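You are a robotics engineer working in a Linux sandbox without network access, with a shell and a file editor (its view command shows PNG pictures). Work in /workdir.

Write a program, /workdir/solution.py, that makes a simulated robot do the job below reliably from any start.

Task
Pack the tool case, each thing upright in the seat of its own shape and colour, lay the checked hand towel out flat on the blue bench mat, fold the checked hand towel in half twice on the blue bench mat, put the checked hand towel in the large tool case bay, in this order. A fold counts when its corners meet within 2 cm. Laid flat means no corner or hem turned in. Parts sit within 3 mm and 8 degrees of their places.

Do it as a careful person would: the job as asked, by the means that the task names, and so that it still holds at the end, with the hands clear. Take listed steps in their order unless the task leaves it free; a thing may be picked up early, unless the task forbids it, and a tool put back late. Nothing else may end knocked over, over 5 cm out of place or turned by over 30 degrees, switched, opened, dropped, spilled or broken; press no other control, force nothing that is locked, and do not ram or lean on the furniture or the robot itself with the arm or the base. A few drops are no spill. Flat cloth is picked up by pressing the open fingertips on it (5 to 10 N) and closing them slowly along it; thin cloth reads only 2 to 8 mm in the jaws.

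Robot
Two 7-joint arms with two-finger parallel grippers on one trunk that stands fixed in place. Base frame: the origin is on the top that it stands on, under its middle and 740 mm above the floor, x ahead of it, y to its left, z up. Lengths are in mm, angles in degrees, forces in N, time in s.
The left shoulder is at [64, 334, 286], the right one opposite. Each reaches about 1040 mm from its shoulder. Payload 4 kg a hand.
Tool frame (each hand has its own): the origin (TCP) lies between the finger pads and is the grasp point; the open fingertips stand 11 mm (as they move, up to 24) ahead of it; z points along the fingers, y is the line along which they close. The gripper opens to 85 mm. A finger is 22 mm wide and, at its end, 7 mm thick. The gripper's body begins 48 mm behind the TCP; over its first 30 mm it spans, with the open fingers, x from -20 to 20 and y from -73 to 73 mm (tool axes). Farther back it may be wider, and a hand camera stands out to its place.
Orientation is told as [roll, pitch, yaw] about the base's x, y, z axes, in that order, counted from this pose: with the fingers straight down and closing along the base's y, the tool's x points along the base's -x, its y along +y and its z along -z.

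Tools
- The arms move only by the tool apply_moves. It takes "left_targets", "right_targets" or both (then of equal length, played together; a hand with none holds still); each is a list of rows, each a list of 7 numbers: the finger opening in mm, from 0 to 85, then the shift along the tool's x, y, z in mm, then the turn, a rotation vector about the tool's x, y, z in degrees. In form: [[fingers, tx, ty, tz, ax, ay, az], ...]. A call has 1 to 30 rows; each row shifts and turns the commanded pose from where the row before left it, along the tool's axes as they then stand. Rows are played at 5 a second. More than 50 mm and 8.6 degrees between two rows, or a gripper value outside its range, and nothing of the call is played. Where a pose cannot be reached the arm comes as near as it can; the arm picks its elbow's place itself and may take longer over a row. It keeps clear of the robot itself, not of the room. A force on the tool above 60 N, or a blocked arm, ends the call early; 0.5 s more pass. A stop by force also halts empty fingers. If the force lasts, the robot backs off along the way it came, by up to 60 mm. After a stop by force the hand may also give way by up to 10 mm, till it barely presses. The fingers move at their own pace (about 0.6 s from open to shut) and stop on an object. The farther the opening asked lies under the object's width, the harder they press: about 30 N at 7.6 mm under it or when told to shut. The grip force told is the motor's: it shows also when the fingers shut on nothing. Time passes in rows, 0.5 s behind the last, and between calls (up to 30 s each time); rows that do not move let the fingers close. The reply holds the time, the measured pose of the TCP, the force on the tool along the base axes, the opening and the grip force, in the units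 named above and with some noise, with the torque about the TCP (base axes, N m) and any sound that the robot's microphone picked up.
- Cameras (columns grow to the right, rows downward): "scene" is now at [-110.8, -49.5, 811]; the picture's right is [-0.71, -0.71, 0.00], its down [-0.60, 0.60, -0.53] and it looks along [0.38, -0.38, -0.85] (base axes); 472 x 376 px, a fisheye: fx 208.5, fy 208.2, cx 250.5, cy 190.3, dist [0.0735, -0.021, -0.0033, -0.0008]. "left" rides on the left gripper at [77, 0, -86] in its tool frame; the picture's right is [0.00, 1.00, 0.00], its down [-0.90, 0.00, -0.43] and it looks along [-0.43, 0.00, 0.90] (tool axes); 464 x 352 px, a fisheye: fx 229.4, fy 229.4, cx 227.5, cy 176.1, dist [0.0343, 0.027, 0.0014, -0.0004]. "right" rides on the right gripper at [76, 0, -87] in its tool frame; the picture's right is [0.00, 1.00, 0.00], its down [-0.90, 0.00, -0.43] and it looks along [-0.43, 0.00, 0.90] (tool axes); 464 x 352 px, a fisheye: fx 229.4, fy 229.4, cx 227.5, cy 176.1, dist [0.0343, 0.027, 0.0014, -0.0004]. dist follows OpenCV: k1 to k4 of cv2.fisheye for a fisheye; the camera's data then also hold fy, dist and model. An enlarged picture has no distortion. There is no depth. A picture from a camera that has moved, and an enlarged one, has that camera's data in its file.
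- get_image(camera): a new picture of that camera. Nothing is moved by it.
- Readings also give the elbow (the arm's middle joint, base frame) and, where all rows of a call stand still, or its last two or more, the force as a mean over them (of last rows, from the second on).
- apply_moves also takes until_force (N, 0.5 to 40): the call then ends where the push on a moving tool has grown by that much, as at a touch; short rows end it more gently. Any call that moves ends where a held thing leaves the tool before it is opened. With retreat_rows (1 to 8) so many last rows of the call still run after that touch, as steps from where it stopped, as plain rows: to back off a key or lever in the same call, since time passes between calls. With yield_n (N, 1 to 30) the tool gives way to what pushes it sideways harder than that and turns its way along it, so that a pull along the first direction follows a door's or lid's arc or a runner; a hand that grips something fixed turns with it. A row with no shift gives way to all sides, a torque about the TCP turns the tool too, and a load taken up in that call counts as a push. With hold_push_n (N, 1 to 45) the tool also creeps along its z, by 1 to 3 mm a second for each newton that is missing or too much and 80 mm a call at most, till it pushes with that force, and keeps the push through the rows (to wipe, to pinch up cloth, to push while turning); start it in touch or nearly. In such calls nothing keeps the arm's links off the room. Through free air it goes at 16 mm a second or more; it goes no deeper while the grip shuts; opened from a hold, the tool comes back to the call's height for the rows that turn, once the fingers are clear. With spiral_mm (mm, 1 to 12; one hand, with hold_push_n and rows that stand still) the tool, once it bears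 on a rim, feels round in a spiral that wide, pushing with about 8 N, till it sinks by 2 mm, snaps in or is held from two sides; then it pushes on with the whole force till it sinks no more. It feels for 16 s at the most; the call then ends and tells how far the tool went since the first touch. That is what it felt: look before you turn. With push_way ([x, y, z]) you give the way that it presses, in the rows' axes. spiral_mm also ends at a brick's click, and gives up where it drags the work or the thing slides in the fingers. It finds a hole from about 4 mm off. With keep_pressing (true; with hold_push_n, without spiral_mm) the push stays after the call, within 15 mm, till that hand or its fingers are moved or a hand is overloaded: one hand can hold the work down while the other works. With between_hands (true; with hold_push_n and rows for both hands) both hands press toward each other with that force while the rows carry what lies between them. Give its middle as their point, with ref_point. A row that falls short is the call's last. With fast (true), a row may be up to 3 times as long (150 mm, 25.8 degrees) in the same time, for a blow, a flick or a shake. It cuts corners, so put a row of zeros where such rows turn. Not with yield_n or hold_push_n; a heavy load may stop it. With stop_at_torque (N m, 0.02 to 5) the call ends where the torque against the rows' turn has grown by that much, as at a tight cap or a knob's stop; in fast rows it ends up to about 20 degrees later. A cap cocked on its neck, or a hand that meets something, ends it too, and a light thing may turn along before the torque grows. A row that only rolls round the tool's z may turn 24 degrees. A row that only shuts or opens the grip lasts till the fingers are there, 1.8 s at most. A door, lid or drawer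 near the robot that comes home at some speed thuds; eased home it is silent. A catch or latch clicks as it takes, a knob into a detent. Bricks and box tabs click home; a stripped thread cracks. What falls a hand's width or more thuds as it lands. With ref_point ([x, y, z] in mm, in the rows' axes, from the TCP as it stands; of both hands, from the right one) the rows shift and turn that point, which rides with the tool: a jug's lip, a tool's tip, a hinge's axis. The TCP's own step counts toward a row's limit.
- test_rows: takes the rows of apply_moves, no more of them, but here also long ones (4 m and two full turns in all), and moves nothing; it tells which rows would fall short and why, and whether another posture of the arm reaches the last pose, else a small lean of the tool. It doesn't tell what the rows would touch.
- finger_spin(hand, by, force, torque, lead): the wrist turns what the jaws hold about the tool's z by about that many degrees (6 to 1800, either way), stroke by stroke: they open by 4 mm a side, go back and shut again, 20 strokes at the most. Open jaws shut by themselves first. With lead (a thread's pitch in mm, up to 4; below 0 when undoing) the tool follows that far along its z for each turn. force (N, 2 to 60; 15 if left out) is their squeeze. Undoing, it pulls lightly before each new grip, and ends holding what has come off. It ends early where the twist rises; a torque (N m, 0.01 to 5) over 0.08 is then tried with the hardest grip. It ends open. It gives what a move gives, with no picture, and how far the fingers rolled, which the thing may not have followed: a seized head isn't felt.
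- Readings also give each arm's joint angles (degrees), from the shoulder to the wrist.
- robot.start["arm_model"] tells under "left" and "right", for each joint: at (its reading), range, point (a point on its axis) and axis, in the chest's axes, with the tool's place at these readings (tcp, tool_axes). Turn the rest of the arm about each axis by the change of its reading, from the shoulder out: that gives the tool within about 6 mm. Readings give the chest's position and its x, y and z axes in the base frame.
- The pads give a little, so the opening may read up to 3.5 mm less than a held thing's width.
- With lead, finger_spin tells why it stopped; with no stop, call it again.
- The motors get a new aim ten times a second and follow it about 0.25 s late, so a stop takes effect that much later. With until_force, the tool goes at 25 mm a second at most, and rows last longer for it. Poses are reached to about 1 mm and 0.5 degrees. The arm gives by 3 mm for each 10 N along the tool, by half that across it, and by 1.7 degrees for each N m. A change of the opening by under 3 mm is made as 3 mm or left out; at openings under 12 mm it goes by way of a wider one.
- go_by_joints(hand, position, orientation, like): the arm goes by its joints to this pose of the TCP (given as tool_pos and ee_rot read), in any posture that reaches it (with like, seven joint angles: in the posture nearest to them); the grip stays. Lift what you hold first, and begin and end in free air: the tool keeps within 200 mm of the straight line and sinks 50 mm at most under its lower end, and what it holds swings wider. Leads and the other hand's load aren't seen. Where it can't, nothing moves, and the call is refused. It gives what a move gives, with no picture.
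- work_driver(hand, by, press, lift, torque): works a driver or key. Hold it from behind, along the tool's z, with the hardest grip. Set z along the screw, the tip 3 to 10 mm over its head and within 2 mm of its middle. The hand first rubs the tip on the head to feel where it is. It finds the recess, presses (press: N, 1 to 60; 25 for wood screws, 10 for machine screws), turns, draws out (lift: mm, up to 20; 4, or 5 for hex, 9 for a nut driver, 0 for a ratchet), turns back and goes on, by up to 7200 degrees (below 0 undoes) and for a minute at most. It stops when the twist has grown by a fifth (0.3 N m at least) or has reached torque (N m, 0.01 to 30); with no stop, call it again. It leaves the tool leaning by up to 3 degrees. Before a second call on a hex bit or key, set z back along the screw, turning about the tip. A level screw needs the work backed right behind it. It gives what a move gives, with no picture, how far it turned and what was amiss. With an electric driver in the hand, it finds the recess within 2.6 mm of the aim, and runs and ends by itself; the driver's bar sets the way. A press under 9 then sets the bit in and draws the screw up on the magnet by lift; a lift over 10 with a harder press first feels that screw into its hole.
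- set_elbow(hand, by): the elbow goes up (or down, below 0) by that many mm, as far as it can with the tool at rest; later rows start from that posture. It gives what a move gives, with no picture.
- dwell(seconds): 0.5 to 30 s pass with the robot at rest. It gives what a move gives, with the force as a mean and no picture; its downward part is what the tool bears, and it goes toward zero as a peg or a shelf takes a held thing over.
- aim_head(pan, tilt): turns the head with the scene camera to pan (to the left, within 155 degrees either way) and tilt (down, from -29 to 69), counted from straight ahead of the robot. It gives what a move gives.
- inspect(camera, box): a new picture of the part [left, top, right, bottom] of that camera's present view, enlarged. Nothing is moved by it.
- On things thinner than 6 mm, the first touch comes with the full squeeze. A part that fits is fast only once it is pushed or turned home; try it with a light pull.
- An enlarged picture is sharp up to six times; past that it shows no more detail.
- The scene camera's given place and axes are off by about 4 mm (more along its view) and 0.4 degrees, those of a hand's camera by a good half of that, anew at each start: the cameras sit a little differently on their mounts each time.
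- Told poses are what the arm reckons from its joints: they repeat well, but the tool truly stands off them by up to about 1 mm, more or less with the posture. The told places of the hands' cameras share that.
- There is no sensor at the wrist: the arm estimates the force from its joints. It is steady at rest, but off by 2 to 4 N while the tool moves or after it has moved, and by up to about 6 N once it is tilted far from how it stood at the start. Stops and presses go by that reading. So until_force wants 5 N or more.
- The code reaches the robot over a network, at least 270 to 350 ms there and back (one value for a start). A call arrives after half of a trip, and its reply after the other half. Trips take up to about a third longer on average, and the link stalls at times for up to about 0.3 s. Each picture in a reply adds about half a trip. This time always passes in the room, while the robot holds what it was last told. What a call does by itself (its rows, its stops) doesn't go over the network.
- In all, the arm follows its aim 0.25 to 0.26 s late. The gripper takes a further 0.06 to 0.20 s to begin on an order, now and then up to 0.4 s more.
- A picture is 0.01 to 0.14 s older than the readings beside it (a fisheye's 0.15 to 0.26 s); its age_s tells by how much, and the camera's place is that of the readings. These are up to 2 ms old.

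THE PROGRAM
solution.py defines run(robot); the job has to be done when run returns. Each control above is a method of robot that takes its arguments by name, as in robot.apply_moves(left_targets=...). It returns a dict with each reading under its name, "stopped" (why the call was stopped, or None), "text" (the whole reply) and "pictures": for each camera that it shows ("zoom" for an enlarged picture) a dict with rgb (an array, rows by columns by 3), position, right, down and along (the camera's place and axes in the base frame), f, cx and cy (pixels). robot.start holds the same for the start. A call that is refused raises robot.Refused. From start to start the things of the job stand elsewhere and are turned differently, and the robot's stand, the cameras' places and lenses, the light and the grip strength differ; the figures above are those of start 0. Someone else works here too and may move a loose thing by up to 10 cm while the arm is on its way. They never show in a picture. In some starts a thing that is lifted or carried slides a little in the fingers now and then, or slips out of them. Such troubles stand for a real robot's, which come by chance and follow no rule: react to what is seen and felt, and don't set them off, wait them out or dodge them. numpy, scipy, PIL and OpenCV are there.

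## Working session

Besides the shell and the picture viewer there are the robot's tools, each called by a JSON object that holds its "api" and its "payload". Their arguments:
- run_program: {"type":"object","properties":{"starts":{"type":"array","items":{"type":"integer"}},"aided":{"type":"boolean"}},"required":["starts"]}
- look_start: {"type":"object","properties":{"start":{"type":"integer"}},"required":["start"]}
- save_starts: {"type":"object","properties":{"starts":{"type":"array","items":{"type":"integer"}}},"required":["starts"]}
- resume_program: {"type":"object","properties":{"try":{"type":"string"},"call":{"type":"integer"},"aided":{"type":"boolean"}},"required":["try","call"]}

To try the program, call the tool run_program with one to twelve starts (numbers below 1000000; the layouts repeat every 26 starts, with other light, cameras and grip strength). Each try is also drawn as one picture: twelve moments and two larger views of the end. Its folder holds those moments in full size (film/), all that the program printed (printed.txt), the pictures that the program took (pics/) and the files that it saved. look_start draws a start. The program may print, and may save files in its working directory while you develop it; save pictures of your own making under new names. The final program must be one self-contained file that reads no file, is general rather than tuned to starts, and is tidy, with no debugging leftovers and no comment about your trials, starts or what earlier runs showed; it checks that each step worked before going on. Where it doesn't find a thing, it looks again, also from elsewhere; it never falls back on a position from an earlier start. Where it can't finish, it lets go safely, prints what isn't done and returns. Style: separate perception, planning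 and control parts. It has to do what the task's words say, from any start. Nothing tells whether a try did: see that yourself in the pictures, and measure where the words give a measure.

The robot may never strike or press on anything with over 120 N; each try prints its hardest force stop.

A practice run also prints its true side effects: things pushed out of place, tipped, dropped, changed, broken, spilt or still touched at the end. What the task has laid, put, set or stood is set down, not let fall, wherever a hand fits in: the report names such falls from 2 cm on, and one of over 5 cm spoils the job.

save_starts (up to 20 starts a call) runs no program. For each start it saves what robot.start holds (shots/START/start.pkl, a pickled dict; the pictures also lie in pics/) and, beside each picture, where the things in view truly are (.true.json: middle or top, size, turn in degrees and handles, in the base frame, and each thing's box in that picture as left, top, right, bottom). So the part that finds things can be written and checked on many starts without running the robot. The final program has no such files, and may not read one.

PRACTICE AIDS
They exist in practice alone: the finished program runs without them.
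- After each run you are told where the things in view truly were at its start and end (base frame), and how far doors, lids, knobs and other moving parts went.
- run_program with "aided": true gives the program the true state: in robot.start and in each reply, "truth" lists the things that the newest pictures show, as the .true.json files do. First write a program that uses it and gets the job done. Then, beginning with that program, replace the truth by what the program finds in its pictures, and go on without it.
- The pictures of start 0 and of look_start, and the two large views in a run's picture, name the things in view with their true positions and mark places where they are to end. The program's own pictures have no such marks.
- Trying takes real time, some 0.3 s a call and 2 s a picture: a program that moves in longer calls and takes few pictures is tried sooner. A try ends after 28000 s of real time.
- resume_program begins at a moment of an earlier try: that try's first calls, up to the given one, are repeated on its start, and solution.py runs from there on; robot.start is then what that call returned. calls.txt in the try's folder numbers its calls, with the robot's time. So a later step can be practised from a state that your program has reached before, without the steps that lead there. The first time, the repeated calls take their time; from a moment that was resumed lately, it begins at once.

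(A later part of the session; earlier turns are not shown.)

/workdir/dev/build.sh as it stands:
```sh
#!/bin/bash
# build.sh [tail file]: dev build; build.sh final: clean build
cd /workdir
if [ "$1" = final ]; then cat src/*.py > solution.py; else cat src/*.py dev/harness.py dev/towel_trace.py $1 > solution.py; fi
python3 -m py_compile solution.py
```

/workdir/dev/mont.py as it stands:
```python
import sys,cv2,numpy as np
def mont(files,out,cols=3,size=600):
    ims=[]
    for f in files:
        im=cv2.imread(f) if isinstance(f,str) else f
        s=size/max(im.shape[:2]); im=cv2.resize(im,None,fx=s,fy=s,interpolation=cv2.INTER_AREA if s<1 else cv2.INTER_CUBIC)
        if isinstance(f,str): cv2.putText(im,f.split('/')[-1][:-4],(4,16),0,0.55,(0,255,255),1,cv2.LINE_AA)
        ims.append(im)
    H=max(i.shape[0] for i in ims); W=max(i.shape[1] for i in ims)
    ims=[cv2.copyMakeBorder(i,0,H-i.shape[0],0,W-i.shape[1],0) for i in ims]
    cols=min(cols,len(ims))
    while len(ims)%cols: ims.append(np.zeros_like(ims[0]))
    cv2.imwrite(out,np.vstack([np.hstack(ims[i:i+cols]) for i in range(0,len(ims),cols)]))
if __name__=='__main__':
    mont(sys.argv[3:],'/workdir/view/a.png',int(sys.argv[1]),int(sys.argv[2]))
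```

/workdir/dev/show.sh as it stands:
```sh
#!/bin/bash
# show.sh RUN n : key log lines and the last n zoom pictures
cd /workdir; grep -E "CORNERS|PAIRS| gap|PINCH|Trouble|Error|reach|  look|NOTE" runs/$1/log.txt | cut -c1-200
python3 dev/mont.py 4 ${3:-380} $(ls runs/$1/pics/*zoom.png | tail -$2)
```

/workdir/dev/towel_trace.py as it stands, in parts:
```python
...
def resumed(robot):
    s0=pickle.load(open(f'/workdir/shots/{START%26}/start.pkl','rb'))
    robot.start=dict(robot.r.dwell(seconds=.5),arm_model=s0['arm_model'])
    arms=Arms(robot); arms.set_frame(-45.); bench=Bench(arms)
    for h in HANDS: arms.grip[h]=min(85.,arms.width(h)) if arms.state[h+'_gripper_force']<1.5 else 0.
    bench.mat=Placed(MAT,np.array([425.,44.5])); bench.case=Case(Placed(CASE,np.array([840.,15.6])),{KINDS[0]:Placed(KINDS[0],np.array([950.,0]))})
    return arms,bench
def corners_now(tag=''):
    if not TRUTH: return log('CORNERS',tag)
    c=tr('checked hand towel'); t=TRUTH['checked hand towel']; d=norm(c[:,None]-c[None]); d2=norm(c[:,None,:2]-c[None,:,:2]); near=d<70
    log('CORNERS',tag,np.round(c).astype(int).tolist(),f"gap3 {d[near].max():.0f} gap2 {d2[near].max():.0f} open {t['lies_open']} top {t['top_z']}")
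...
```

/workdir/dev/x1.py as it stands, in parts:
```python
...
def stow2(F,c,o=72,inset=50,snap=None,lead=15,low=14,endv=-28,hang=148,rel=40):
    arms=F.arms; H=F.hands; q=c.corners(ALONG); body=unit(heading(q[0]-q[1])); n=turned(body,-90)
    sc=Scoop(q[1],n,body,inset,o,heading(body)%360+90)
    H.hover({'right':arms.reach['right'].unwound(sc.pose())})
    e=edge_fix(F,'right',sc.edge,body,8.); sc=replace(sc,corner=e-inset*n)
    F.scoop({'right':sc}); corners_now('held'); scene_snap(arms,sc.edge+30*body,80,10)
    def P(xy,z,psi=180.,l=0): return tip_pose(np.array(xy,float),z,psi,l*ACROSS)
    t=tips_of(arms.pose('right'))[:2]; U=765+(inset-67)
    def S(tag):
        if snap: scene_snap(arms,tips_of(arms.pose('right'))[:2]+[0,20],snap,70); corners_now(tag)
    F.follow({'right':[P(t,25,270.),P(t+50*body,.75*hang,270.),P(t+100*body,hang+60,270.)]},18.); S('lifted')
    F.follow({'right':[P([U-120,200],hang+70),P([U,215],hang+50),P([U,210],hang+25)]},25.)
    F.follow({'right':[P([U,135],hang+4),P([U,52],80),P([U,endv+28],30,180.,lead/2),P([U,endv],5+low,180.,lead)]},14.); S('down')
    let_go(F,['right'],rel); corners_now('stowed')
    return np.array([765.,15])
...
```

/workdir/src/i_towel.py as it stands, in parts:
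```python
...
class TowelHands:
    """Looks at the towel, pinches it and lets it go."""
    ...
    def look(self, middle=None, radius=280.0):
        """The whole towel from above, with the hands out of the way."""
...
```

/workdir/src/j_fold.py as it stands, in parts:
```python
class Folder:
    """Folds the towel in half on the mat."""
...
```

View /workdir/view/a.png

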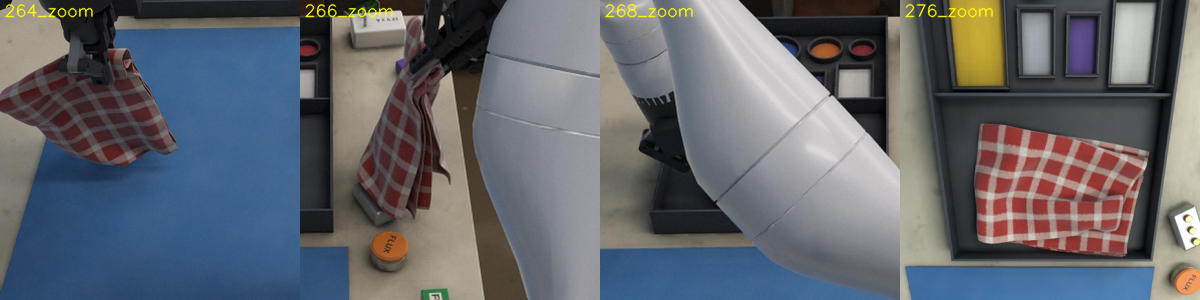

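```bash
cd /workdir; cat > dev/t_.py <<'E'
def dev(robot):
    arms,bench=resumed(robot); H=TowelHands(bench); F=Folder(H)
    c=H.look(np.array([335.,135]),140)
    c=H.look(stow2(F,c,snap=120,inset=62,low=34,lead=8,rel=80,endv=-16),140); corners_now('end3')
E
sed -i 's/P(\[U,endv+28\],30,180.,lead\/2)/P([U,endv+28],20+low,180.,lead\/2)/' dev/xm.py
cat dev/xm.py dev/t_.py > dev/x1.py; dev/build.sh dev/x1.py
```

```text
(no output)
```

{"api": "resume_program", "payload": {"try": "087_start7", "call": 201, "aided": true}}

```text
start 7: the program ran to its end; ended at 440 s after 28 calls; force stops 0; side effects: none; picture: runs/095_start7/film.png
truly, at the start (base frame, mm): solder reel middle [269.0, -480.0, 15.0], turned -136.0 degrees; signal finder middle [169.0, -443.0, 17.0], turned 62.0 degrees; flux tin middle [335.0, -571.0, 11.0], turned 112.0 degrees; aerial splitter middle [393.0, -614.0, 14.0], turned 162.0 degrees; fuse carton middle [249.0, -544.0, 12.0], turned 48.0 degrees; tape roll middle [420.0, -700.0, 10.0], turned -11.0 degrees; meter battery middle [503.0, -800.0, 9.0], turned 165.0 degrees; power adaptor middle [588.0, -827.0, 23.0], turned 51.0 degrees; checked hand towel middle [713.0, -225.0, 22.0], its own corners [[693.0, -289.0, 1.0], [576.0, -203.0, 2.0], [685.0, -142.0, 8.0], [827.0, -214.0, 1.0]], 27% lying open; blue bench mat top [332.0, -269.0, 3.0], turned -45.0 degrees; large tool case bay top [552.0, -530.0, 5.0], turned -45.0 degrees; tool case middle [605.0, -583.0, 18.0], turned -45.0 degrees
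truly, at the end (base frame, mm): solder reel middle [269.0, -480.0, 15.0], turned -136.0 degrees; signal finder middle [169.0, -443.0, 17.0], turned 62.0 degrees; flux tin middle [335.0, -571.0, 11.0], turned 112.0 degrees; aerial splitter middle [393.0, -614.0, 14.0], turned 162.0 degrees; fuse carton middle [249.0, -544.0, 12.0], turned 48.0 degrees; tape roll middle [420.0, -700.0, 10.0], turned -11.0 degrees; meter battery middle [503.0, -800.0, 9.0], turned 165.0 degrees; power adaptor middle [588.0, -827.0, 23.0], turned 51.0 degrees; checked hand towel middle [557.0, -527.0, 12.0], its own corners [[461.0, -537.0, 7.0], [454.0, -547.0, 6.0], [446.0, -557.0, 6.0], [447.0, -550.0, 10.0]], 24% lying open; blue bench mat top [332.0, -269.0, 3.0], turned -45.0 degrees; large tool case bay top [552.0, -530.0, 5.0], turned -45.0 degrees; tool case middle [605.0, -583.0, 18.0], turned -45.0 degrees
```

```bash
cd /workdir; dev/show.sh 095_start7 3 300
```

```text
[398|8|c6]   look spread 0.26 flat False rect [332.  133.6 203.2 140.6   3.2]
[416|58|c14] PINCHED [(6.8, 16.0)] [(6.8, 16.0)]
[416|58|c14] CORNERS held [[378, 72, 25], [389, 76, 17], [392, 77, 6], [384, 84, 52]] gap3 47 gap2 16 open 0.2 top 56.0
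[421|83|c18] CORNERS lifted [[274, 66, 224], [286, 69, 217], [290, 71, 207], [272, 76, 245]] gap3 42 gap2 18 open 0.08 top 248.0
[432|126|c21] CORNERS down [[701, -16, 52], [704, -31, 47], [706, -37, 41], [716, -15, 85]] gap3 50 gap2 24 open 0.2 top 86.0
[436|133|c23] CORNERS stowed [[706, -54, 7], [708, -66, 6], [709, -78, 6], [705, -73, 10]] gap3 25 gap2 25 open 0.24 top 38.0
[440|136|c27]   look spread 0.22 flat False rect [772.3  21.7 197.2 134.3  87. ]
[440|136|c27] CORNERS end3 [[706, -54, 7], [708, -66, 6], [709, -78, 6], [705, -73, 10]] gap3 25 gap2 25 open 0.24 top 38.0
```

View /workdir/view/a.png

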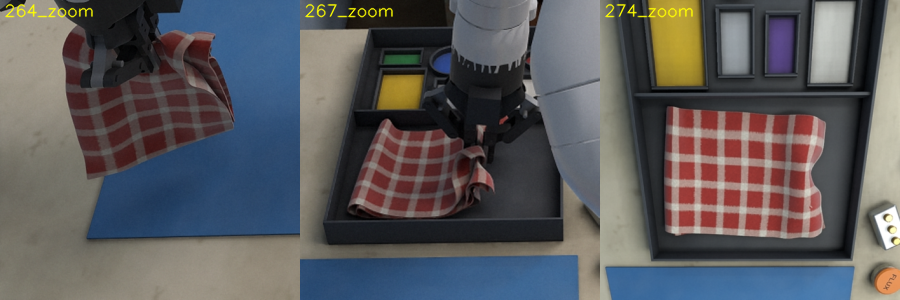

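```bash
cd /workdir; wc -l src/*.py dev/*.py; cat src/a_base.py
```

```text
   176 src/a_base.py
   192 src/b_see.py
   240 src/c_things.py
   156 src/d_towel_see.py
   176 src/e_plan.py
   196 src/f_towel_plan.py
   151 src/g_control.py
   307 src/h_pack.py
   167 src/i_towel.py
    79 src/j_fold.py
    45 src/k_towel_job.py
     6 dev/ed.py
    99 dev/harness.py
    16 dev/lib.py
    15 dev/mont.py
     8 dev/oview.py
     9 dev/seq.py
    12 dev/sheet.py
    10 dev/t1.py
    10 dev/t10.py
    24 dev/t2.py
    15 dev/t3.py
     5 dev/t4.py
     5 dev/t5.py
    20 dev/t6.py
    17 dev/t7.py
    13 dev/t8.py
    16 dev/t9.py
     4 dev/t_.py
    19 dev/tail_flat.py
     4 dev/tail_pack.py
    19 dev/tail_towel.py
   224 dev/tail_x.py
    49 dev/towel_trace.py
    16 dev/tv.py
    20 dev/tw.py
    28 dev/util.py
   108 dev/x1.py
   195 dev/xfold.py
   101 dev/xlib.py
   104 dev/xm.py
  3076 total
"""Pack the tool case, then spread, fold and stow the checked hand towel.

All work is done in a bench frame that is found from the blue mat: it shares the
base frame's origin and z, and its first axis runs along the mat toward the case.
Lengths are in mm, angles in degrees, forces in N.
"""
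from contextlib import suppress
from dataclasses import dataclass, replace
from functools import cached_property, lru_cache
from itertools import permutations

import cv2
import numpy as np
from scipy.ndimage import gaussian_filter1d, minimum_filter1d
from scipy.optimize import least_squares
from scipy.spatial.transform import Rotation


# =============================================================================
# The things of the job, and plain geometry
# =============================================================================

@dataclass(frozen=True)
class Kind:
    """A part: its footprint, its heights and how it and its seat look."""
    name: str
    length: float
    width: float
    body: float          # height of the body that the fingers can hold
    height: float        # height with knob, posts or prongs
    coloured_from: float  # the part shows its own colour from this height up
    hue: float = None    # None for white and grey things
    spread: float = 13   # how far the hue strays with the light
    round: bool = False
    posts: bool = False  # gold posts on top


KINDS = (
    Kind("meter battery", 46, 26, 17, 17, 0, hue=268, spread=24),
    Kind("tape roll", 50, 50, 19, 19, 0, hue=230, round=True),
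    Kind("flux tin", 38, 38, 22, 22, 16, hue=30, spread=14, round=True),
    Kind("fuse carton", 46, 26, 24, 24, 0, hue=128, spread=36),
    Kind("aerial splitter", 52, 30, 18, 28, 17, posts=True),
    Kind("solder reel", 28, 28, 30, 30, 28, hue=359, spread=16, round=True),
    Kind("signal finder", 82, 52, 28, 34, 0, hue=53, spread=15),
    Kind("power adaptor", 68, 40, 30, 46, 29),
)

MAT = Kind("bench mat", 456, 336, 3, 3, 0, hue=209)
CASE = Kind("tool case", 330, 250, 36, 36, 0)
CASE_FLOOR, CASE_WALL, BAY_LENGTH = 5.0, 5.0, 172.0
RIM_TOP, RIM_PLAY = 15.0, 1.5


def unit(angle):
    angle = np.radians(angle)
    return np.stack([np.cos(angle), np.sin(angle)], -1)


def heading(vector):
    return np.degrees(np.arctan2(vector[..., 1], vector[..., 0]))


def wrap(angle, period=360.0):
    return (angle + period / 2) % period - period / 2


def turned(points, angle):
    """Points in the plane, turned about the origin; both arguments broadcast."""
    c, s = np.cos(np.radians(angle)), np.sin(np.radians(angle))
    x, y = points[..., 0], points[..., 1]
    return np.stack([c * x - s * y, s * x + c * y], -1)


def norm(vectors):
    return np.linalg.norm(vectors, axis=-1)


def at_height(points, z):
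    points = np.asarray(points, float)
    return np.concatenate([points, np.broadcast_to(z, points.shape[:-1])[..., None]], -1)


def about_z(angle):
    return Rotation.from_euler("z", angle, degrees=True).as_matrix()


@dataclass(eq=False)
class Placed:
    """Where a part or its seat is: middle, direction of its length, height of its foot."""
    kind: Kind
    at: np.ndarray
    yaw: float = 0.0
    foot: float = 0.0
    score: float = 0.0

    def outward(self, points):
        """From the thing's own axes to the bench's."""
        return self.at + turned(np.asarray(points, float), self.yaw)

    def inward(self, points):
        return turned(points - self.at, -self.yaw)

    def beyond(self, points):
        """How far points in the plane lie outside the footprint; below 0 inside."""
        local = self.inward(points)
        if self.kind.round:
            return norm(local) - self.kind.length / 2
        over = np.abs(local) - np.array([self.kind.length, self.kind.width]) / 2
        return norm(np.maximum(over, 0)) + np.minimum(over.max(-1), 0)


def outline(kind, count=64):
    """Points round a part's footprint, with their outward normals."""
    if kind.round:
        normals = unit(np.arange(count) * 360.0 / count)
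        return normals * kind.length / 2, normals
    half = np.array([kind.length, kind.width]) / 2
    points, normals = [], []
    for axis in (0, 1):
        share = half[1 - axis] / half.sum()
        along = np.linspace(-1, 1, max(4, round(count * share / 2))) * (half[1 - axis] - 3)
        for sign in (-1, 1):
            normal = np.eye(2)[axis] * sign
            points.append(normal * half + np.outer(along, np.eye(2)[1 - axis]))
            normals.append(np.tile(normal, (len(along), 1)))
    return np.vstack(points), np.vstack(normals)


@dataclass(frozen=True, eq=False)
class Pose:
    """A hand's pose and opening.

    psi is the way that the hand's camera looks; it is not wrapped, so it also tells how
    far the wrist is wound. lean is the way and the angle of the fingers off straight down.
    """
    at: np.ndarray
    psi: float
    lean: np.ndarray = (0.0, 0.0)
    grip: float = 85.0

    @staticmethod
    def of(vector):
        return Pose(vector[:3], vector[3], vector[4:6], vector[6])

    def vector(self):
        return np.array([*self.at, self.psi, *self.lean, self.grip], float)

    def axes(self):
        tilt = Rotation.from_rotvec([self.lean[1], -self.lean[0], 0], degrees=True).as_matrix()
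        return tilt @ about_z(self.psi) @ FINGERS_DOWN

    def but(self, z=None, **changes):
        pose = replace(self, **changes)
        return pose if z is None else replace(pose, at=at_height(pose.at[:2], z))

    def shifted(self, x=0.0, y=0.0, z=0.0):
        return self.but(at=np.add(self.at, [x, y, z]))

    def backed(self, distance):
        return self.but(at=self.at - distance * self.axes()[:, 2])

    def carried(self, source, target, turn):
        """The pose that takes what is held from one foot point to another, upright."""
        return self.but(at=target + about_z(turn) @ (self.at - source), psi=self.psi + turn,
                        lean=turned(np.asarray(self.lean, float), turn))


HANDS = ("left", "right")
FINGERS_DOWN = np.diag([-1.0, 1.0, -1.0])
HAND_CAMERA = np.array([75.7, 0.0, -86.2])


def tip_reach(opening):
    """How far the fingertips stand ahead of the TCP: they swing forward as they close."""
    return 11 + 0.93 * (np.sqrt(57.15 ** 2 - (opening / 2 - 5) ** 2) - 43.1)
```

```bash
cd /workdir; cat dev/xm.py; cat dev/t_.py; cat dev/towel_trace.py; cat dev/harness.py; cat dev/show.sh
```

```text
def tip_pose(at,z,psi,lean=np.zeros(2),grip=0.):
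    p=Pose(np.zeros(3),psi,np.array(lean,float),grip)
    return p.but(at=at_height(at,z)-tip_reach(grip)*p.axes()[:,2])
def tips_of(p): return p.at+tip_reach(p.grip)*p.axes()[:,2]
def lay(F,held,ends,trail,H,drag,floor=3,low=4,snap=None,step=20.,lead=30,ramp=100,above=10,dip=25):
    """held: hand->(psi,lean,dz); ends: hand->xy of the tips at the end; H: hanging length"""
    arms=F.arms; D=H+drag
    def P(h,s,z,l=0): return tip_pose(ends[h]+s*trail,floor+z+held[h][2],held[h][0],held[h][1]+l*trail)
    def S(tag):
        if snap: scene_snap(arms,np.mean(list(ends.values()),0)+trail*D*.7,snap,50); corners_now(tag)
    t={h:tips_of(arms.pose(h)) for h in ends}; pre=above*ramp/dip/2
    F.follow({h:[tip_pose(t[h][:2],t[h][2]+20,*held[h][:2]),tip_pose((t[h][:2]+ends[h]+D*trail)/2,H*.85,*held[h][:2]),P(h,D+pre,H+25)] for h in ends},step); arms.rest(); S('hang')
    F.follow({h:[P(h,D+pre,H+above),P(h,D,H),P(h,D-ramp,H-dip,lead/2)] for h in ends},14.); S('touch')
    F.follow({h:[P(h,18,16+low,lead),P(h,0,low,lead)] for h in ends},step); S('down')
def let_go(F,hands,o=36):
    arms=F.arms
    arms.go({h:[arms.pose(h).but(grip=o)]*2 for h in hands})
    arms.go({h:[arms.pose(h).shifted(*(-25*arms.pose(h).axes()[:2,2]),35),arms.pose(h).shifted(z=110)] for h in hands},25.)
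def edge_fix(F,h,at,inward,z=6.):
    c=Cloth.find(F.arms.close_view(h,at,60),at,160,F.bench.mat,z); d=c.depth_to_edge(at,inward); log('edge',h,d); return at+d*inward
def mfold1(F,c,inset=9,o=40,drag=35,snap=None,end=177):
    arms=F.arms; H=F.hands; q=c.corners(ALONG); a,b=(q[0]+q[3])/2,(q[1]+q[2])/2; w=unit(heading(b-a))
    E={'left':(a,w),'right':(b,-w)}; psi=heading(w)+180
    mk=lambda h,e:arms.reach[h].unwound(H.pinch_pose(Pinch(e+inset*E[h][1],psi,None,o)))
    H.hover({h:mk(h,e) for h,(e,_) in E.items()})
    at={h:edge_fix(F,h,*E[h]) for h in E}
    H.pinch({h:mk(h,at[h]) for h in E}); d=norm(at['right']-at['left'])/2-inset; hang=124
    lay(F,{h:(180.,np.zeros(2),0) for h in E},{'left':np.array([425-d,end]),'right':np.array([425+d,end])},-ACROSS,hang,drag,snap=snap)
    let_go(F,E); pairs('fold1',None)
    return np.array([425.,end-50])
def firm_pinch(arms,poses,f):
    arms.go({h:[p.shifted(z=22)] for h,p in poses.items()}); arms.move({h:[p.shifted(z=-3)] for h,p in poses.items()},5.,until_force=10)
    arms.move({h:[arms.pose(h)]*4 for h in poses},hold_push_n=f,keep_pressing=True)
    rows={}; n=int(max(p.grip for p in poses.values())/4)-2
    for h in poses:
        p=arms.pose(h); o=p.grip
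        rows[h]=[p.backed(tip_reach(g)-tip_reach(o)).but(grip=g) for g in np.linspace(o,12,n)]; rows[h]+=[rows[h][-1].but(grip=0)]*3
    arms.move(rows,hold_push_n=f); log('NOTE closed',[(arms.width(h),arms.force(h)) for h in poses])
    arms.go({h:[arms.pose(h).shifted(z=6)]*3 for h in poses}); log('PINCHED',[(arms.width(h),arms.state[h+'_gripper_force']) for h in poses])
def mfold2(F,c,inset=7,os=54,oh=54,drag=60,snap=None,side=30,ov=13,dz=0,slack=0,e=np.array([250.,180]),f=22,way=1,hang=188,mid=None):
    arms=F.arms; H=F.hands; q=c.corners(ALONG); hem,sp=(q[0]+q[1])/2,(q[2]+q[3])/2; w=unit(heading(q[2]-q[3])); n=turned(w,90)
    log('NOTE mids',hem,sp,tr('checked hand towel')[:,0].mean())
    if mid: hem[0]=sp[0]=mid
    R=lambda e:arms.reach['right'].unwound(tip_pose(e+ov*n,MAT.height+3,heading(w)+270,np.zeros(2),oh))
    L=lambda e:arms.reach['left'].unwound(tip_pose(e-inset*n,MAT.height+3+11*np.sin(np.radians(side)),heading(w)+270,-side*n,os))
    H.hover({'left':L(sp).shifted(0,-35,10),'right':R(hem)})
    hem=edge_fix(F,'right',hem,n,6.); sp=hem+134*n
    firm_pinch(arms,{'right':R(hem),'left':L(sp)},f); H.still_holding(HANDS)
    t={h:tips_of(arms.pose(h)) for h in HANDS}; gap=(t['left']-t['right'])[:2]; log('gap',gap,t); corners_now('pinched')
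    if snap: scene_snap(arms,hem+50*n,90,10)
    g=turned(gap,-heading(w))
    lay(F,{'left':(270.,-side*ACROSS,6),'right':(270.,np.zeros(2),dz)},{'left':e,'right':e-(g[1]-slack)*ACROSS},way*ALONG,hang,drag,low=7,snap=snap)
    let_go(F,HANDS); corners_now('fold2')
    return e+[85*way,-55]
def stow(F,c,o=50,inset=60,snap=None,lead=15,low=9,endv=70,hang=160,back=45):
    arms=F.arms; H=F.hands; q=c.corners(ALONG); body=unit(heading(q[1]-q[0])); n=turned(body,90)
    sc=Scoop(q[0],n,body,inset,o,heading(body)+270)
    H.hover({'right':arms.reach['right'].unwound(sc.pose())})
    e=edge_fix(F,'right',sc.edge,body,10.); sc=replace(sc,corner=e-inset*n)
    F.scoop({'right':sc}); corners_now('held'); scene_snap(arms,sc.edge+30*body,80,10)
    def P(xy,z,psi=180.,l=0): return tip_pose(np.array(xy,float),z,psi,-l*ACROSS)
    t=tips_of(arms.pose('right'))[:2]; U=765+(inset-67)
    def S(tag):
        if snap: scene_snap(arms,tips_of(arms.pose('right'))[:2]-[0,40],snap,90); corners_now(tag)
    F.follow({'right':[P(t,25,270.),P(t+50*body,.75*hang,270.),P(t+140*body,hang+50,270.)]},18.); S('lifted')
    F.follow({'right':[P([U-80,-130],hang+80,180.,-back/2),P([U,-200],hang+60,180.,-back),P([U,-195],hang+28,180.,-back)]},25.); S('hang')
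    F.follow({'right':[P([U,-100],hang+4,180.,-back),P([U,-20],80,180.,-back*.6),P([U,endv-28],28,180.,0),P([U,endv],5+low,180.,lead)]},14.); S('down')
    let_go(F,['right']); corners_now('stowed')
    return np.array([765.,15])
def stow2(F,c,o=72,inset=50,snap=None,lead=15,low=14,endv=-28,hang=148,rel=40):
    arms=F.arms; H=F.hands; q=c.corners(ALONG); body=unit(heading(q[0]-q[1])); n=turned(body,-90)
    sc=Scoop(q[1],n,body,inset,o,heading(body)%360+90)
    H.hover({'right':arms.reach['right'].unwound(sc.pose())})
    e=edge_fix(F,'right',sc.edge,body,8.); sc=replace(sc,corner=e-inset*n)
    F.scoop({'right':sc}); corners_now('held'); scene_snap(arms,sc.edge+30*body,80,10)
    def P(xy,z,psi=180.,l=0): return tip_pose(np.array(xy,float),z,psi,l*ACROSS)
    t=tips_of(arms.pose('right'))[:2]; U=765+(inset-67)
    def S(tag):
        if snap: scene_snap(arms,tips_of(arms.pose('right'))[:2]+[0,20],snap,70); corners_now(tag)
    F.follow({'right':[P(t,25,270.),P(t+50*body,.75*hang,270.),P(t+100*body,hang+60,270.)]},18.); S('lifted')
    F.follow({'right':[P([U-120,200],hang+70),P([U,215],hang+50),P([U,210],hang+25)]},25.)
    F.follow({'right':[P([U,135],hang+4),P([U,52],80),P([U,endv+28],20+low,180.,lead/2),P([U,endv],5+low,180.,lead)]},14.); S('down')
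    let_go(F,['right'],rel); corners_now('stowed')
    return np.array([765.,15])
def unpinch(arms,h,o,f):
    p=arms.pose(h); arms.move({h:[p.shifted(z=-14)]},4.,until_force=8); p=arms.pose(h)
    arms.move({h:[p]*3},hold_push_n=f,keep_pressing=True); p=arms.pose(h); w=max(arms.width(h),12)
    arms.move({h:[p.backed(tip_reach(g)-tip_reach(w)).but(grip=g) for g in [*np.linspace(w+4,o,int((o-w)/4)),o]]},hold_push_n=f)
    arms.go({h:[arms.pose(h).shifted(z=100)]},20.)
def stow3(F,c,o=72,inset=50,snap=None,f=26,margin=16,endv=-30,hang=125,ro=72,rf=18):
    arms=F.arms; H=F.hands; q=c.corners(ALONG); body=unit(heading(q[0]-q[1])); n=turned(body,-90)
    R=lambda e:arms.reach['right'].unwound(tip_pose(e+(margin+o/2)*body,MAT.height+6,heading(body)+90,np.zeros(2),o))
    e=q[1]+inset*n; H.hover({'right':R(e)})
    e=edge_fix(F,'right',e,body,8.)
    firm_pinch(arms,{'right':R(e)},f); corners_now('held'); scene_snap(arms,e+30*body,80,10)
    def P(xy,z,psi=180.,l=0): return tip_pose(np.array(xy,float),z,psi,l*ACROSS)
    t=tips_of(arms.pose('right'))[:2]; U=765+(inset-67)
    def S(tag):
        if snap: scene_snap(arms,tips_of(arms.pose('right'))[:2]+[0,20],snap,70); corners_now(tag)
    F.follow({'right':[P(t,25,270.),P(t+40*body,.75*hang,270.),P(t+80*body,hang+60,270.)]},18.); S('lifted')
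    F.follow({'right':[P([U-120,200],hang+70),P([U,215],hang+50),P([U,210],hang+25)]},25.)
    F.follow({'right':[P([U,135],hang+4),P([U,52],75),P([U,endv+28],28),P([U,endv],18)]},14.); S('down')
    unpinch(arms,'right',ro,rf); corners_now('stowed')
    return np.array([765.,15])
def dev(robot):
    arms,bench=resumed(robot); H=TowelHands(bench); F=Folder(H)
    c=H.look(np.array([335.,135]),140)
    c=H.look(stow2(F,c,snap=120,inset=62,low=34,lead=8,rel=80,endv=-16),140); corners_now('end3')
SHOW_TOWEL[0]=True
trace('plan',lambda o:f"{o[0].name} worth {o[0].worth:.2f} "+' '.join(f"{p.at} s{p.tip.sure:.1f} dtrue {norm(tr('checked hand towel')[:,:2]-p.tip.at).min() if TRUTH else -1:.0f}" for p in o[0].pinches if p.tip)+f" body {o[0].body}",Spreader)
trace('look',lambda c:f"spread {c.spread:.2f} flat {c.lies_flat()} rect {np.hstack(rectangle(c.outline))}",TowelHands)
trace('correction',lambda s:s,TowelHands)
def resumed(robot):
    s0=pickle.load(open(f'/workdir/shots/{START%26}/start.pkl','rb'))
    robot.start=dict(robot.r.dwell(seconds=.5),arm_model=s0['arm_model'])
    arms=Arms(robot); arms.set_frame(-45.); bench=Bench(arms)
    for h in HANDS: arms.grip[h]=min(85.,arms.width(h)) if arms.state[h+'_gripper_force']<1.5 else 0.
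    bench.mat=Placed(MAT,np.array([425.,44.5])); bench.case=Case(Placed(CASE,np.array([840.,15.6])),{KINDS[0]:Placed(KINDS[0],np.array([950.,0]))})
    return arms,bench
def corners_now(tag=''):
    if not TRUTH: return log('CORNERS',tag)
    c=tr('checked hand towel'); t=TRUTH['checked hand towel']; d=norm(c[:,None]-c[None]); d2=norm(c[:,None,:2]-c[None,:,:2]); near=d<70
    log('CORNERS',tag,np.round(c).astype(int).tolist(),f"gap3 {d[near].max():.0f} gap2 {d2[near].max():.0f} open {t['lies_open']} top {t['top_z']}")
def _near(p):
    c=tr('checked hand towel'); return ' '.join(str(x[:2]-p) for x in c if norm(x[:2]-p)<40 and x[2]<25)
trace('sighted',lambda s:f"{s.corner} true-seen {_near(s.corner) if TRUTH else ''}",Folder)
_sq=TowelHands.squeeze
def _squeeze(s,hands):
    a=[(s.arms.width(h),s.arms.state[h+'_gripper_force']) for h in hands]
    try: _sq(s,hands)
    finally: log('PINCHED',a,[(s.arms.width(h),s.arms.state[h+'_gripper_force']) for h in hands])
TowelHands.squeeze=_squeeze

def side_view(H,at,psi,r=110,z=10,h='right'):
    arms=H.arms
    p=arms.reach[h].unwound(Pose(at_height(at-150*unit(psi),95),psi,30*unit(psi),85))
    if arms.can({h:over(arms.pose(h),p)}): arms.go({h:over(arms.pose(h),p)}); arms.close_view(h,at,r,z)
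def pairs(tag,body):
    """offset of the upper corner from the lower one: outward, sideways(+u or +v), dz"""
    c=tr('checked hand towel'); d=norm(c[:,None]-c[None])+np.eye(4)*999; o=[]
    for i in np.argsort(c[:,0]):
        j=np.argmin(d[i])
        if (i,j) not in o and (j,i) not in o: o.append((i,j))
    log('PAIRS',tag,[(int(i),int(j),np.round(c[i]).astype(int).tolist(),np.round(c[j]-c[i]).astype(int).tolist()) for i,j in o],'top',TRUTH['checked hand towel']['top_z'])
def scene_snap(arms,at,r=130,z=10):
    if not hasattr(arms,'sv'): arms.sv=arms._view(arms.robot.get_image(camera='scene')['pictures']['scene'],'scene')
    px=arms.sv.pixels(at_height(at+r*unit(np.arange(0,360,45.)),z)); c=px.mean(0); s=max(np.ptp(px,axis=0).max(),60)/2
    arms.robot.inspect(camera='scene',box=[int(x) for x in (*(c-s),*(c+s))])
def pat(H,spots,psi,o=70,f=8):
    arms=H.arms
    P={h:arms.reach[h].eased(arms.reach[h].unwound(Pose(at_height(a,MAT.height+tip_reach(o)+6),psi,grip=o)),12) for h,a in spots.items()}
    arms.go({h:[p.shifted(z=35)] for h,p in P.items()})
    arms.move({h:[p.shifted(z=-4)] for h,p in P.items()},8.,until_force=f)
    arms.go({h:[p.shifted(z=35)] for h,p in P.items()})
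def profile(H,at):
    arms=H.arms; p=arms.reach['left'].unwound(Pose(at_height(at-[55,0],110),0.,30*ALONG,85))
    if arms.can({'left':[p]}): arms.go({'left':[p]}); arms.close_view('left',at,75,10)


# ---------------------------------------------------------------- dev harness
import os, pickle, time, traceback, sys
np.set_printoptions(precision=1, suppress=True, linewidth=220)
cv2.setNumThreads(1)
START = int(os.getcwd().split('start')[-1]) if 'start' in os.getcwd() else 0
_LOG = open('log.txt', 'w'); _T0 = time.time(); _A = [None]; _N = [0]; TRUTH = {}
def log(*a):
    A = _A[0]
    print(f"[{A.state['clock'] if A else 0:.0f}|{time.time()-_T0:.0f}|c{_N[0]}]", *a, file=_LOG, flush=True)
_print = print
def print(*a, **k):
    _print(*a, **k)
    if 'file' not in k: log('PRINT', *a)
def _caller():
    f = sys._getframe(2); names = []
    while f and len(names) < 3:
        if f.f_code.co_name not in ('go', 'move', '_move', 'run', '<lambda>', '_w', 'dev'): names.append(f.f_code.co_name)
        f = f.f_back
    return '<'.join(names[:2])
class Spy:
    def __init__(s, r): s.r = r; s.start = r.start; s.Refused = r.Refused; s.last = None; s.note(r.start)
    def note(s, o):
        for t in o.get('truth', None) or []: TRUTH[t['name']] = t
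        s.last = o
    def __getattr__(s, n):
        f = getattr(s.r, n)
        def g(**k):
            _N[0] += 1
            o = f(**k); s.note(o); return o
        return g
_init = Arms.__init__
def _i(s, r): _init(s, r); _A[0] = s
Arms.__init__ = _i
_mv = Arms.move
def _move(s, paths, step=45.0, **o):
    ok = _mv(s, paths, step, **o)
    extra = [l for l in s.state['text'].split('\n') if l and not l.startswith(('clock', 'left_', 'right_', 'chest', 'head', 'left joints', 'right joints', 'truth'))]
    log(_caller(), *[f"{h[0]} {s.pose(h).vector()} e{(s.pose(h).vector()-paths[h][-1].vector())[:4]} w{s.width(h)} gf{s.state[h+'_gripper_force']} F{s.force(h)} j{np.round(s.state[h+'_joint angles']).astype(int).tolist()} el{(np.array(s.state[h+'_elbow'])@s.frame)[1]:.0f}" for h in paths], (s.state['stopped'] or '')[:90], *[e[:150] for e in extra if not e.startswith('stopped')])
    return ok
Arms.move = _move
_re = Arms.raise_elbow
def _r(s, h):
    a = s.state[h+'_joint angles']; _re(s, h); b = s.state[h+'_joint angles']
    if a is not b: log('elbow', h, np.round(a), np.round(b), s.pose(h).vector())
Arms.raise_elbow = _r
_te = Arms.tuck_left_elbow
def _t(s):
    a = s.state['left_joint angles']; _te(s); b = s.state['left_joint angles']
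    if a is not b: log('elbow tuck', np.round(a), np.round(b), s.pose('left').vector())
Arms.tuck_left_elbow = _t
_can = Arms.can
def _c(s, paths):
    ok = _can(s, paths)
    if not ok: log('cannot', _caller(), [p.vector().round().astype(int).tolist() for h in paths for p in paths[h][:3]], s.robot.last['text'][:260].replace('\n', ' '))
    return ok
Arms.can = _c
def tr(name):
    t = TRUTH.get(name)
    if not t: return None
    F = _A[0].frame
    if 'own_corners' in t: return np.array(t['own_corners']) @ F
    return np.r_[np.array(t['centre']) @ F, t['yaw'] - heading(F[:2, 0]) + (90 if name == 'fuse carton' else 0), t['tilt']]
os.makedirs('views', exist_ok=True)
def _wrapview(name):
    f = getattr(Arms, name)
    def _w(s, *a, **k):
        v = f(s, *a, **k); who = _caller(); fresh = {t['name']: t for t in s.robot.last.get('truth', None) or []}
        pickle.dump(dict(picture=v.picture, position=v.position, axes=v.axes, solids=v.in_the_way, truth=fresh, frame=s.frame, who=who, args=a, pose={h: s.pose(h).vector() for h in HANDS}), open(f'views/{_N[0]:04d}.pkl', 'wb'))
        t = fresh.get('checked hand towel')
        log('view', who, a[0], *([np.round(tr(t['name'])).astype(int).tolist(), 'open', t['lies_open'], 'top', t['top_z']] if t and SHOW_TOWEL[0] else []))
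        return v
    setattr(Arms, name, _w)
SHOW_TOWEL = [False]
_wrapview('wide_view'); _wrapview('close_view')
def _show(p):
    if not isinstance(p, Placed): return p
    t = tr(p.kind.name) if p.kind.name != 'bench mat' else None
    return f"{p.kind.name} {p.at} yaw {p.yaw:.1f} foot {p.foot:.1f} s{p.score:.2f}" + (f" TRUE {t} err {p.at-t[:2]} {wrap(p.yaw-t[3],180):.1f}" if t is not None else '')
def trace(name, show=_show, owner=None):
    f = getattr(owner, name) if owner else globals()[name]
    def _w(*a, **k):
        o = f(*a, **k)
        if o is not None and (owner or sys._getframe(1).f_code.co_name not in ('find_part', 'find_seats', '<dictcomp>', 'find_case') or name == 'mount_error'): log(' ', name, show(o))
        return o
    if owner: setattr(owner, name, _w)
    else: globals()[name] = _w
for _n in ('find_part', 'fit_thing', 'fit_seat', 'find_large'): trace(_n)
trace('find_seats', lambda o: [(k.name.split()[1], p.at.round(1).tolist(), round(p.score, 2)) for k, p in o.items()])
trace('mount_error', lambda o: (o[0].round(2).tolist(), [(k.name.split()[1], p.round(1).tolist()) for k, p in o[1].items()]))
trace('plan', lambda t: f"{t.grip.part.kind.name} grip {t.grip.pose.vector()} -> {t.pose().vector()} cost {t.grip.cost:.1f}/{t.cost:.1f} seated {t.seated}", Packer)
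_run = globals().get('run')
def run(robot):
    try: (globals().get('dev') or _run)(Spy(robot))
    except BaseException:
        log(traceback.format_exc()); _print(traceback.format_exc()[-130:])
    log('end, cpu', time.process_time())
RUN = int(os.path.basename(os.getcwd())[:3]) if 'start' in os.getcwd() else 0
#!/bin/bash
# show.sh RUN n : key log lines and the last n zoom pictures
cd /workdir; grep -E "CORNERS|PAIRS| gap|PINCH|Trouble|Error|reach|  look|NOTE" runs/$1/log.txt | cut -c1-200
python3 dev/mont.py 4 ${3:-380} $(ls runs/$1/pics/*zoom.png | tail -$2)
```

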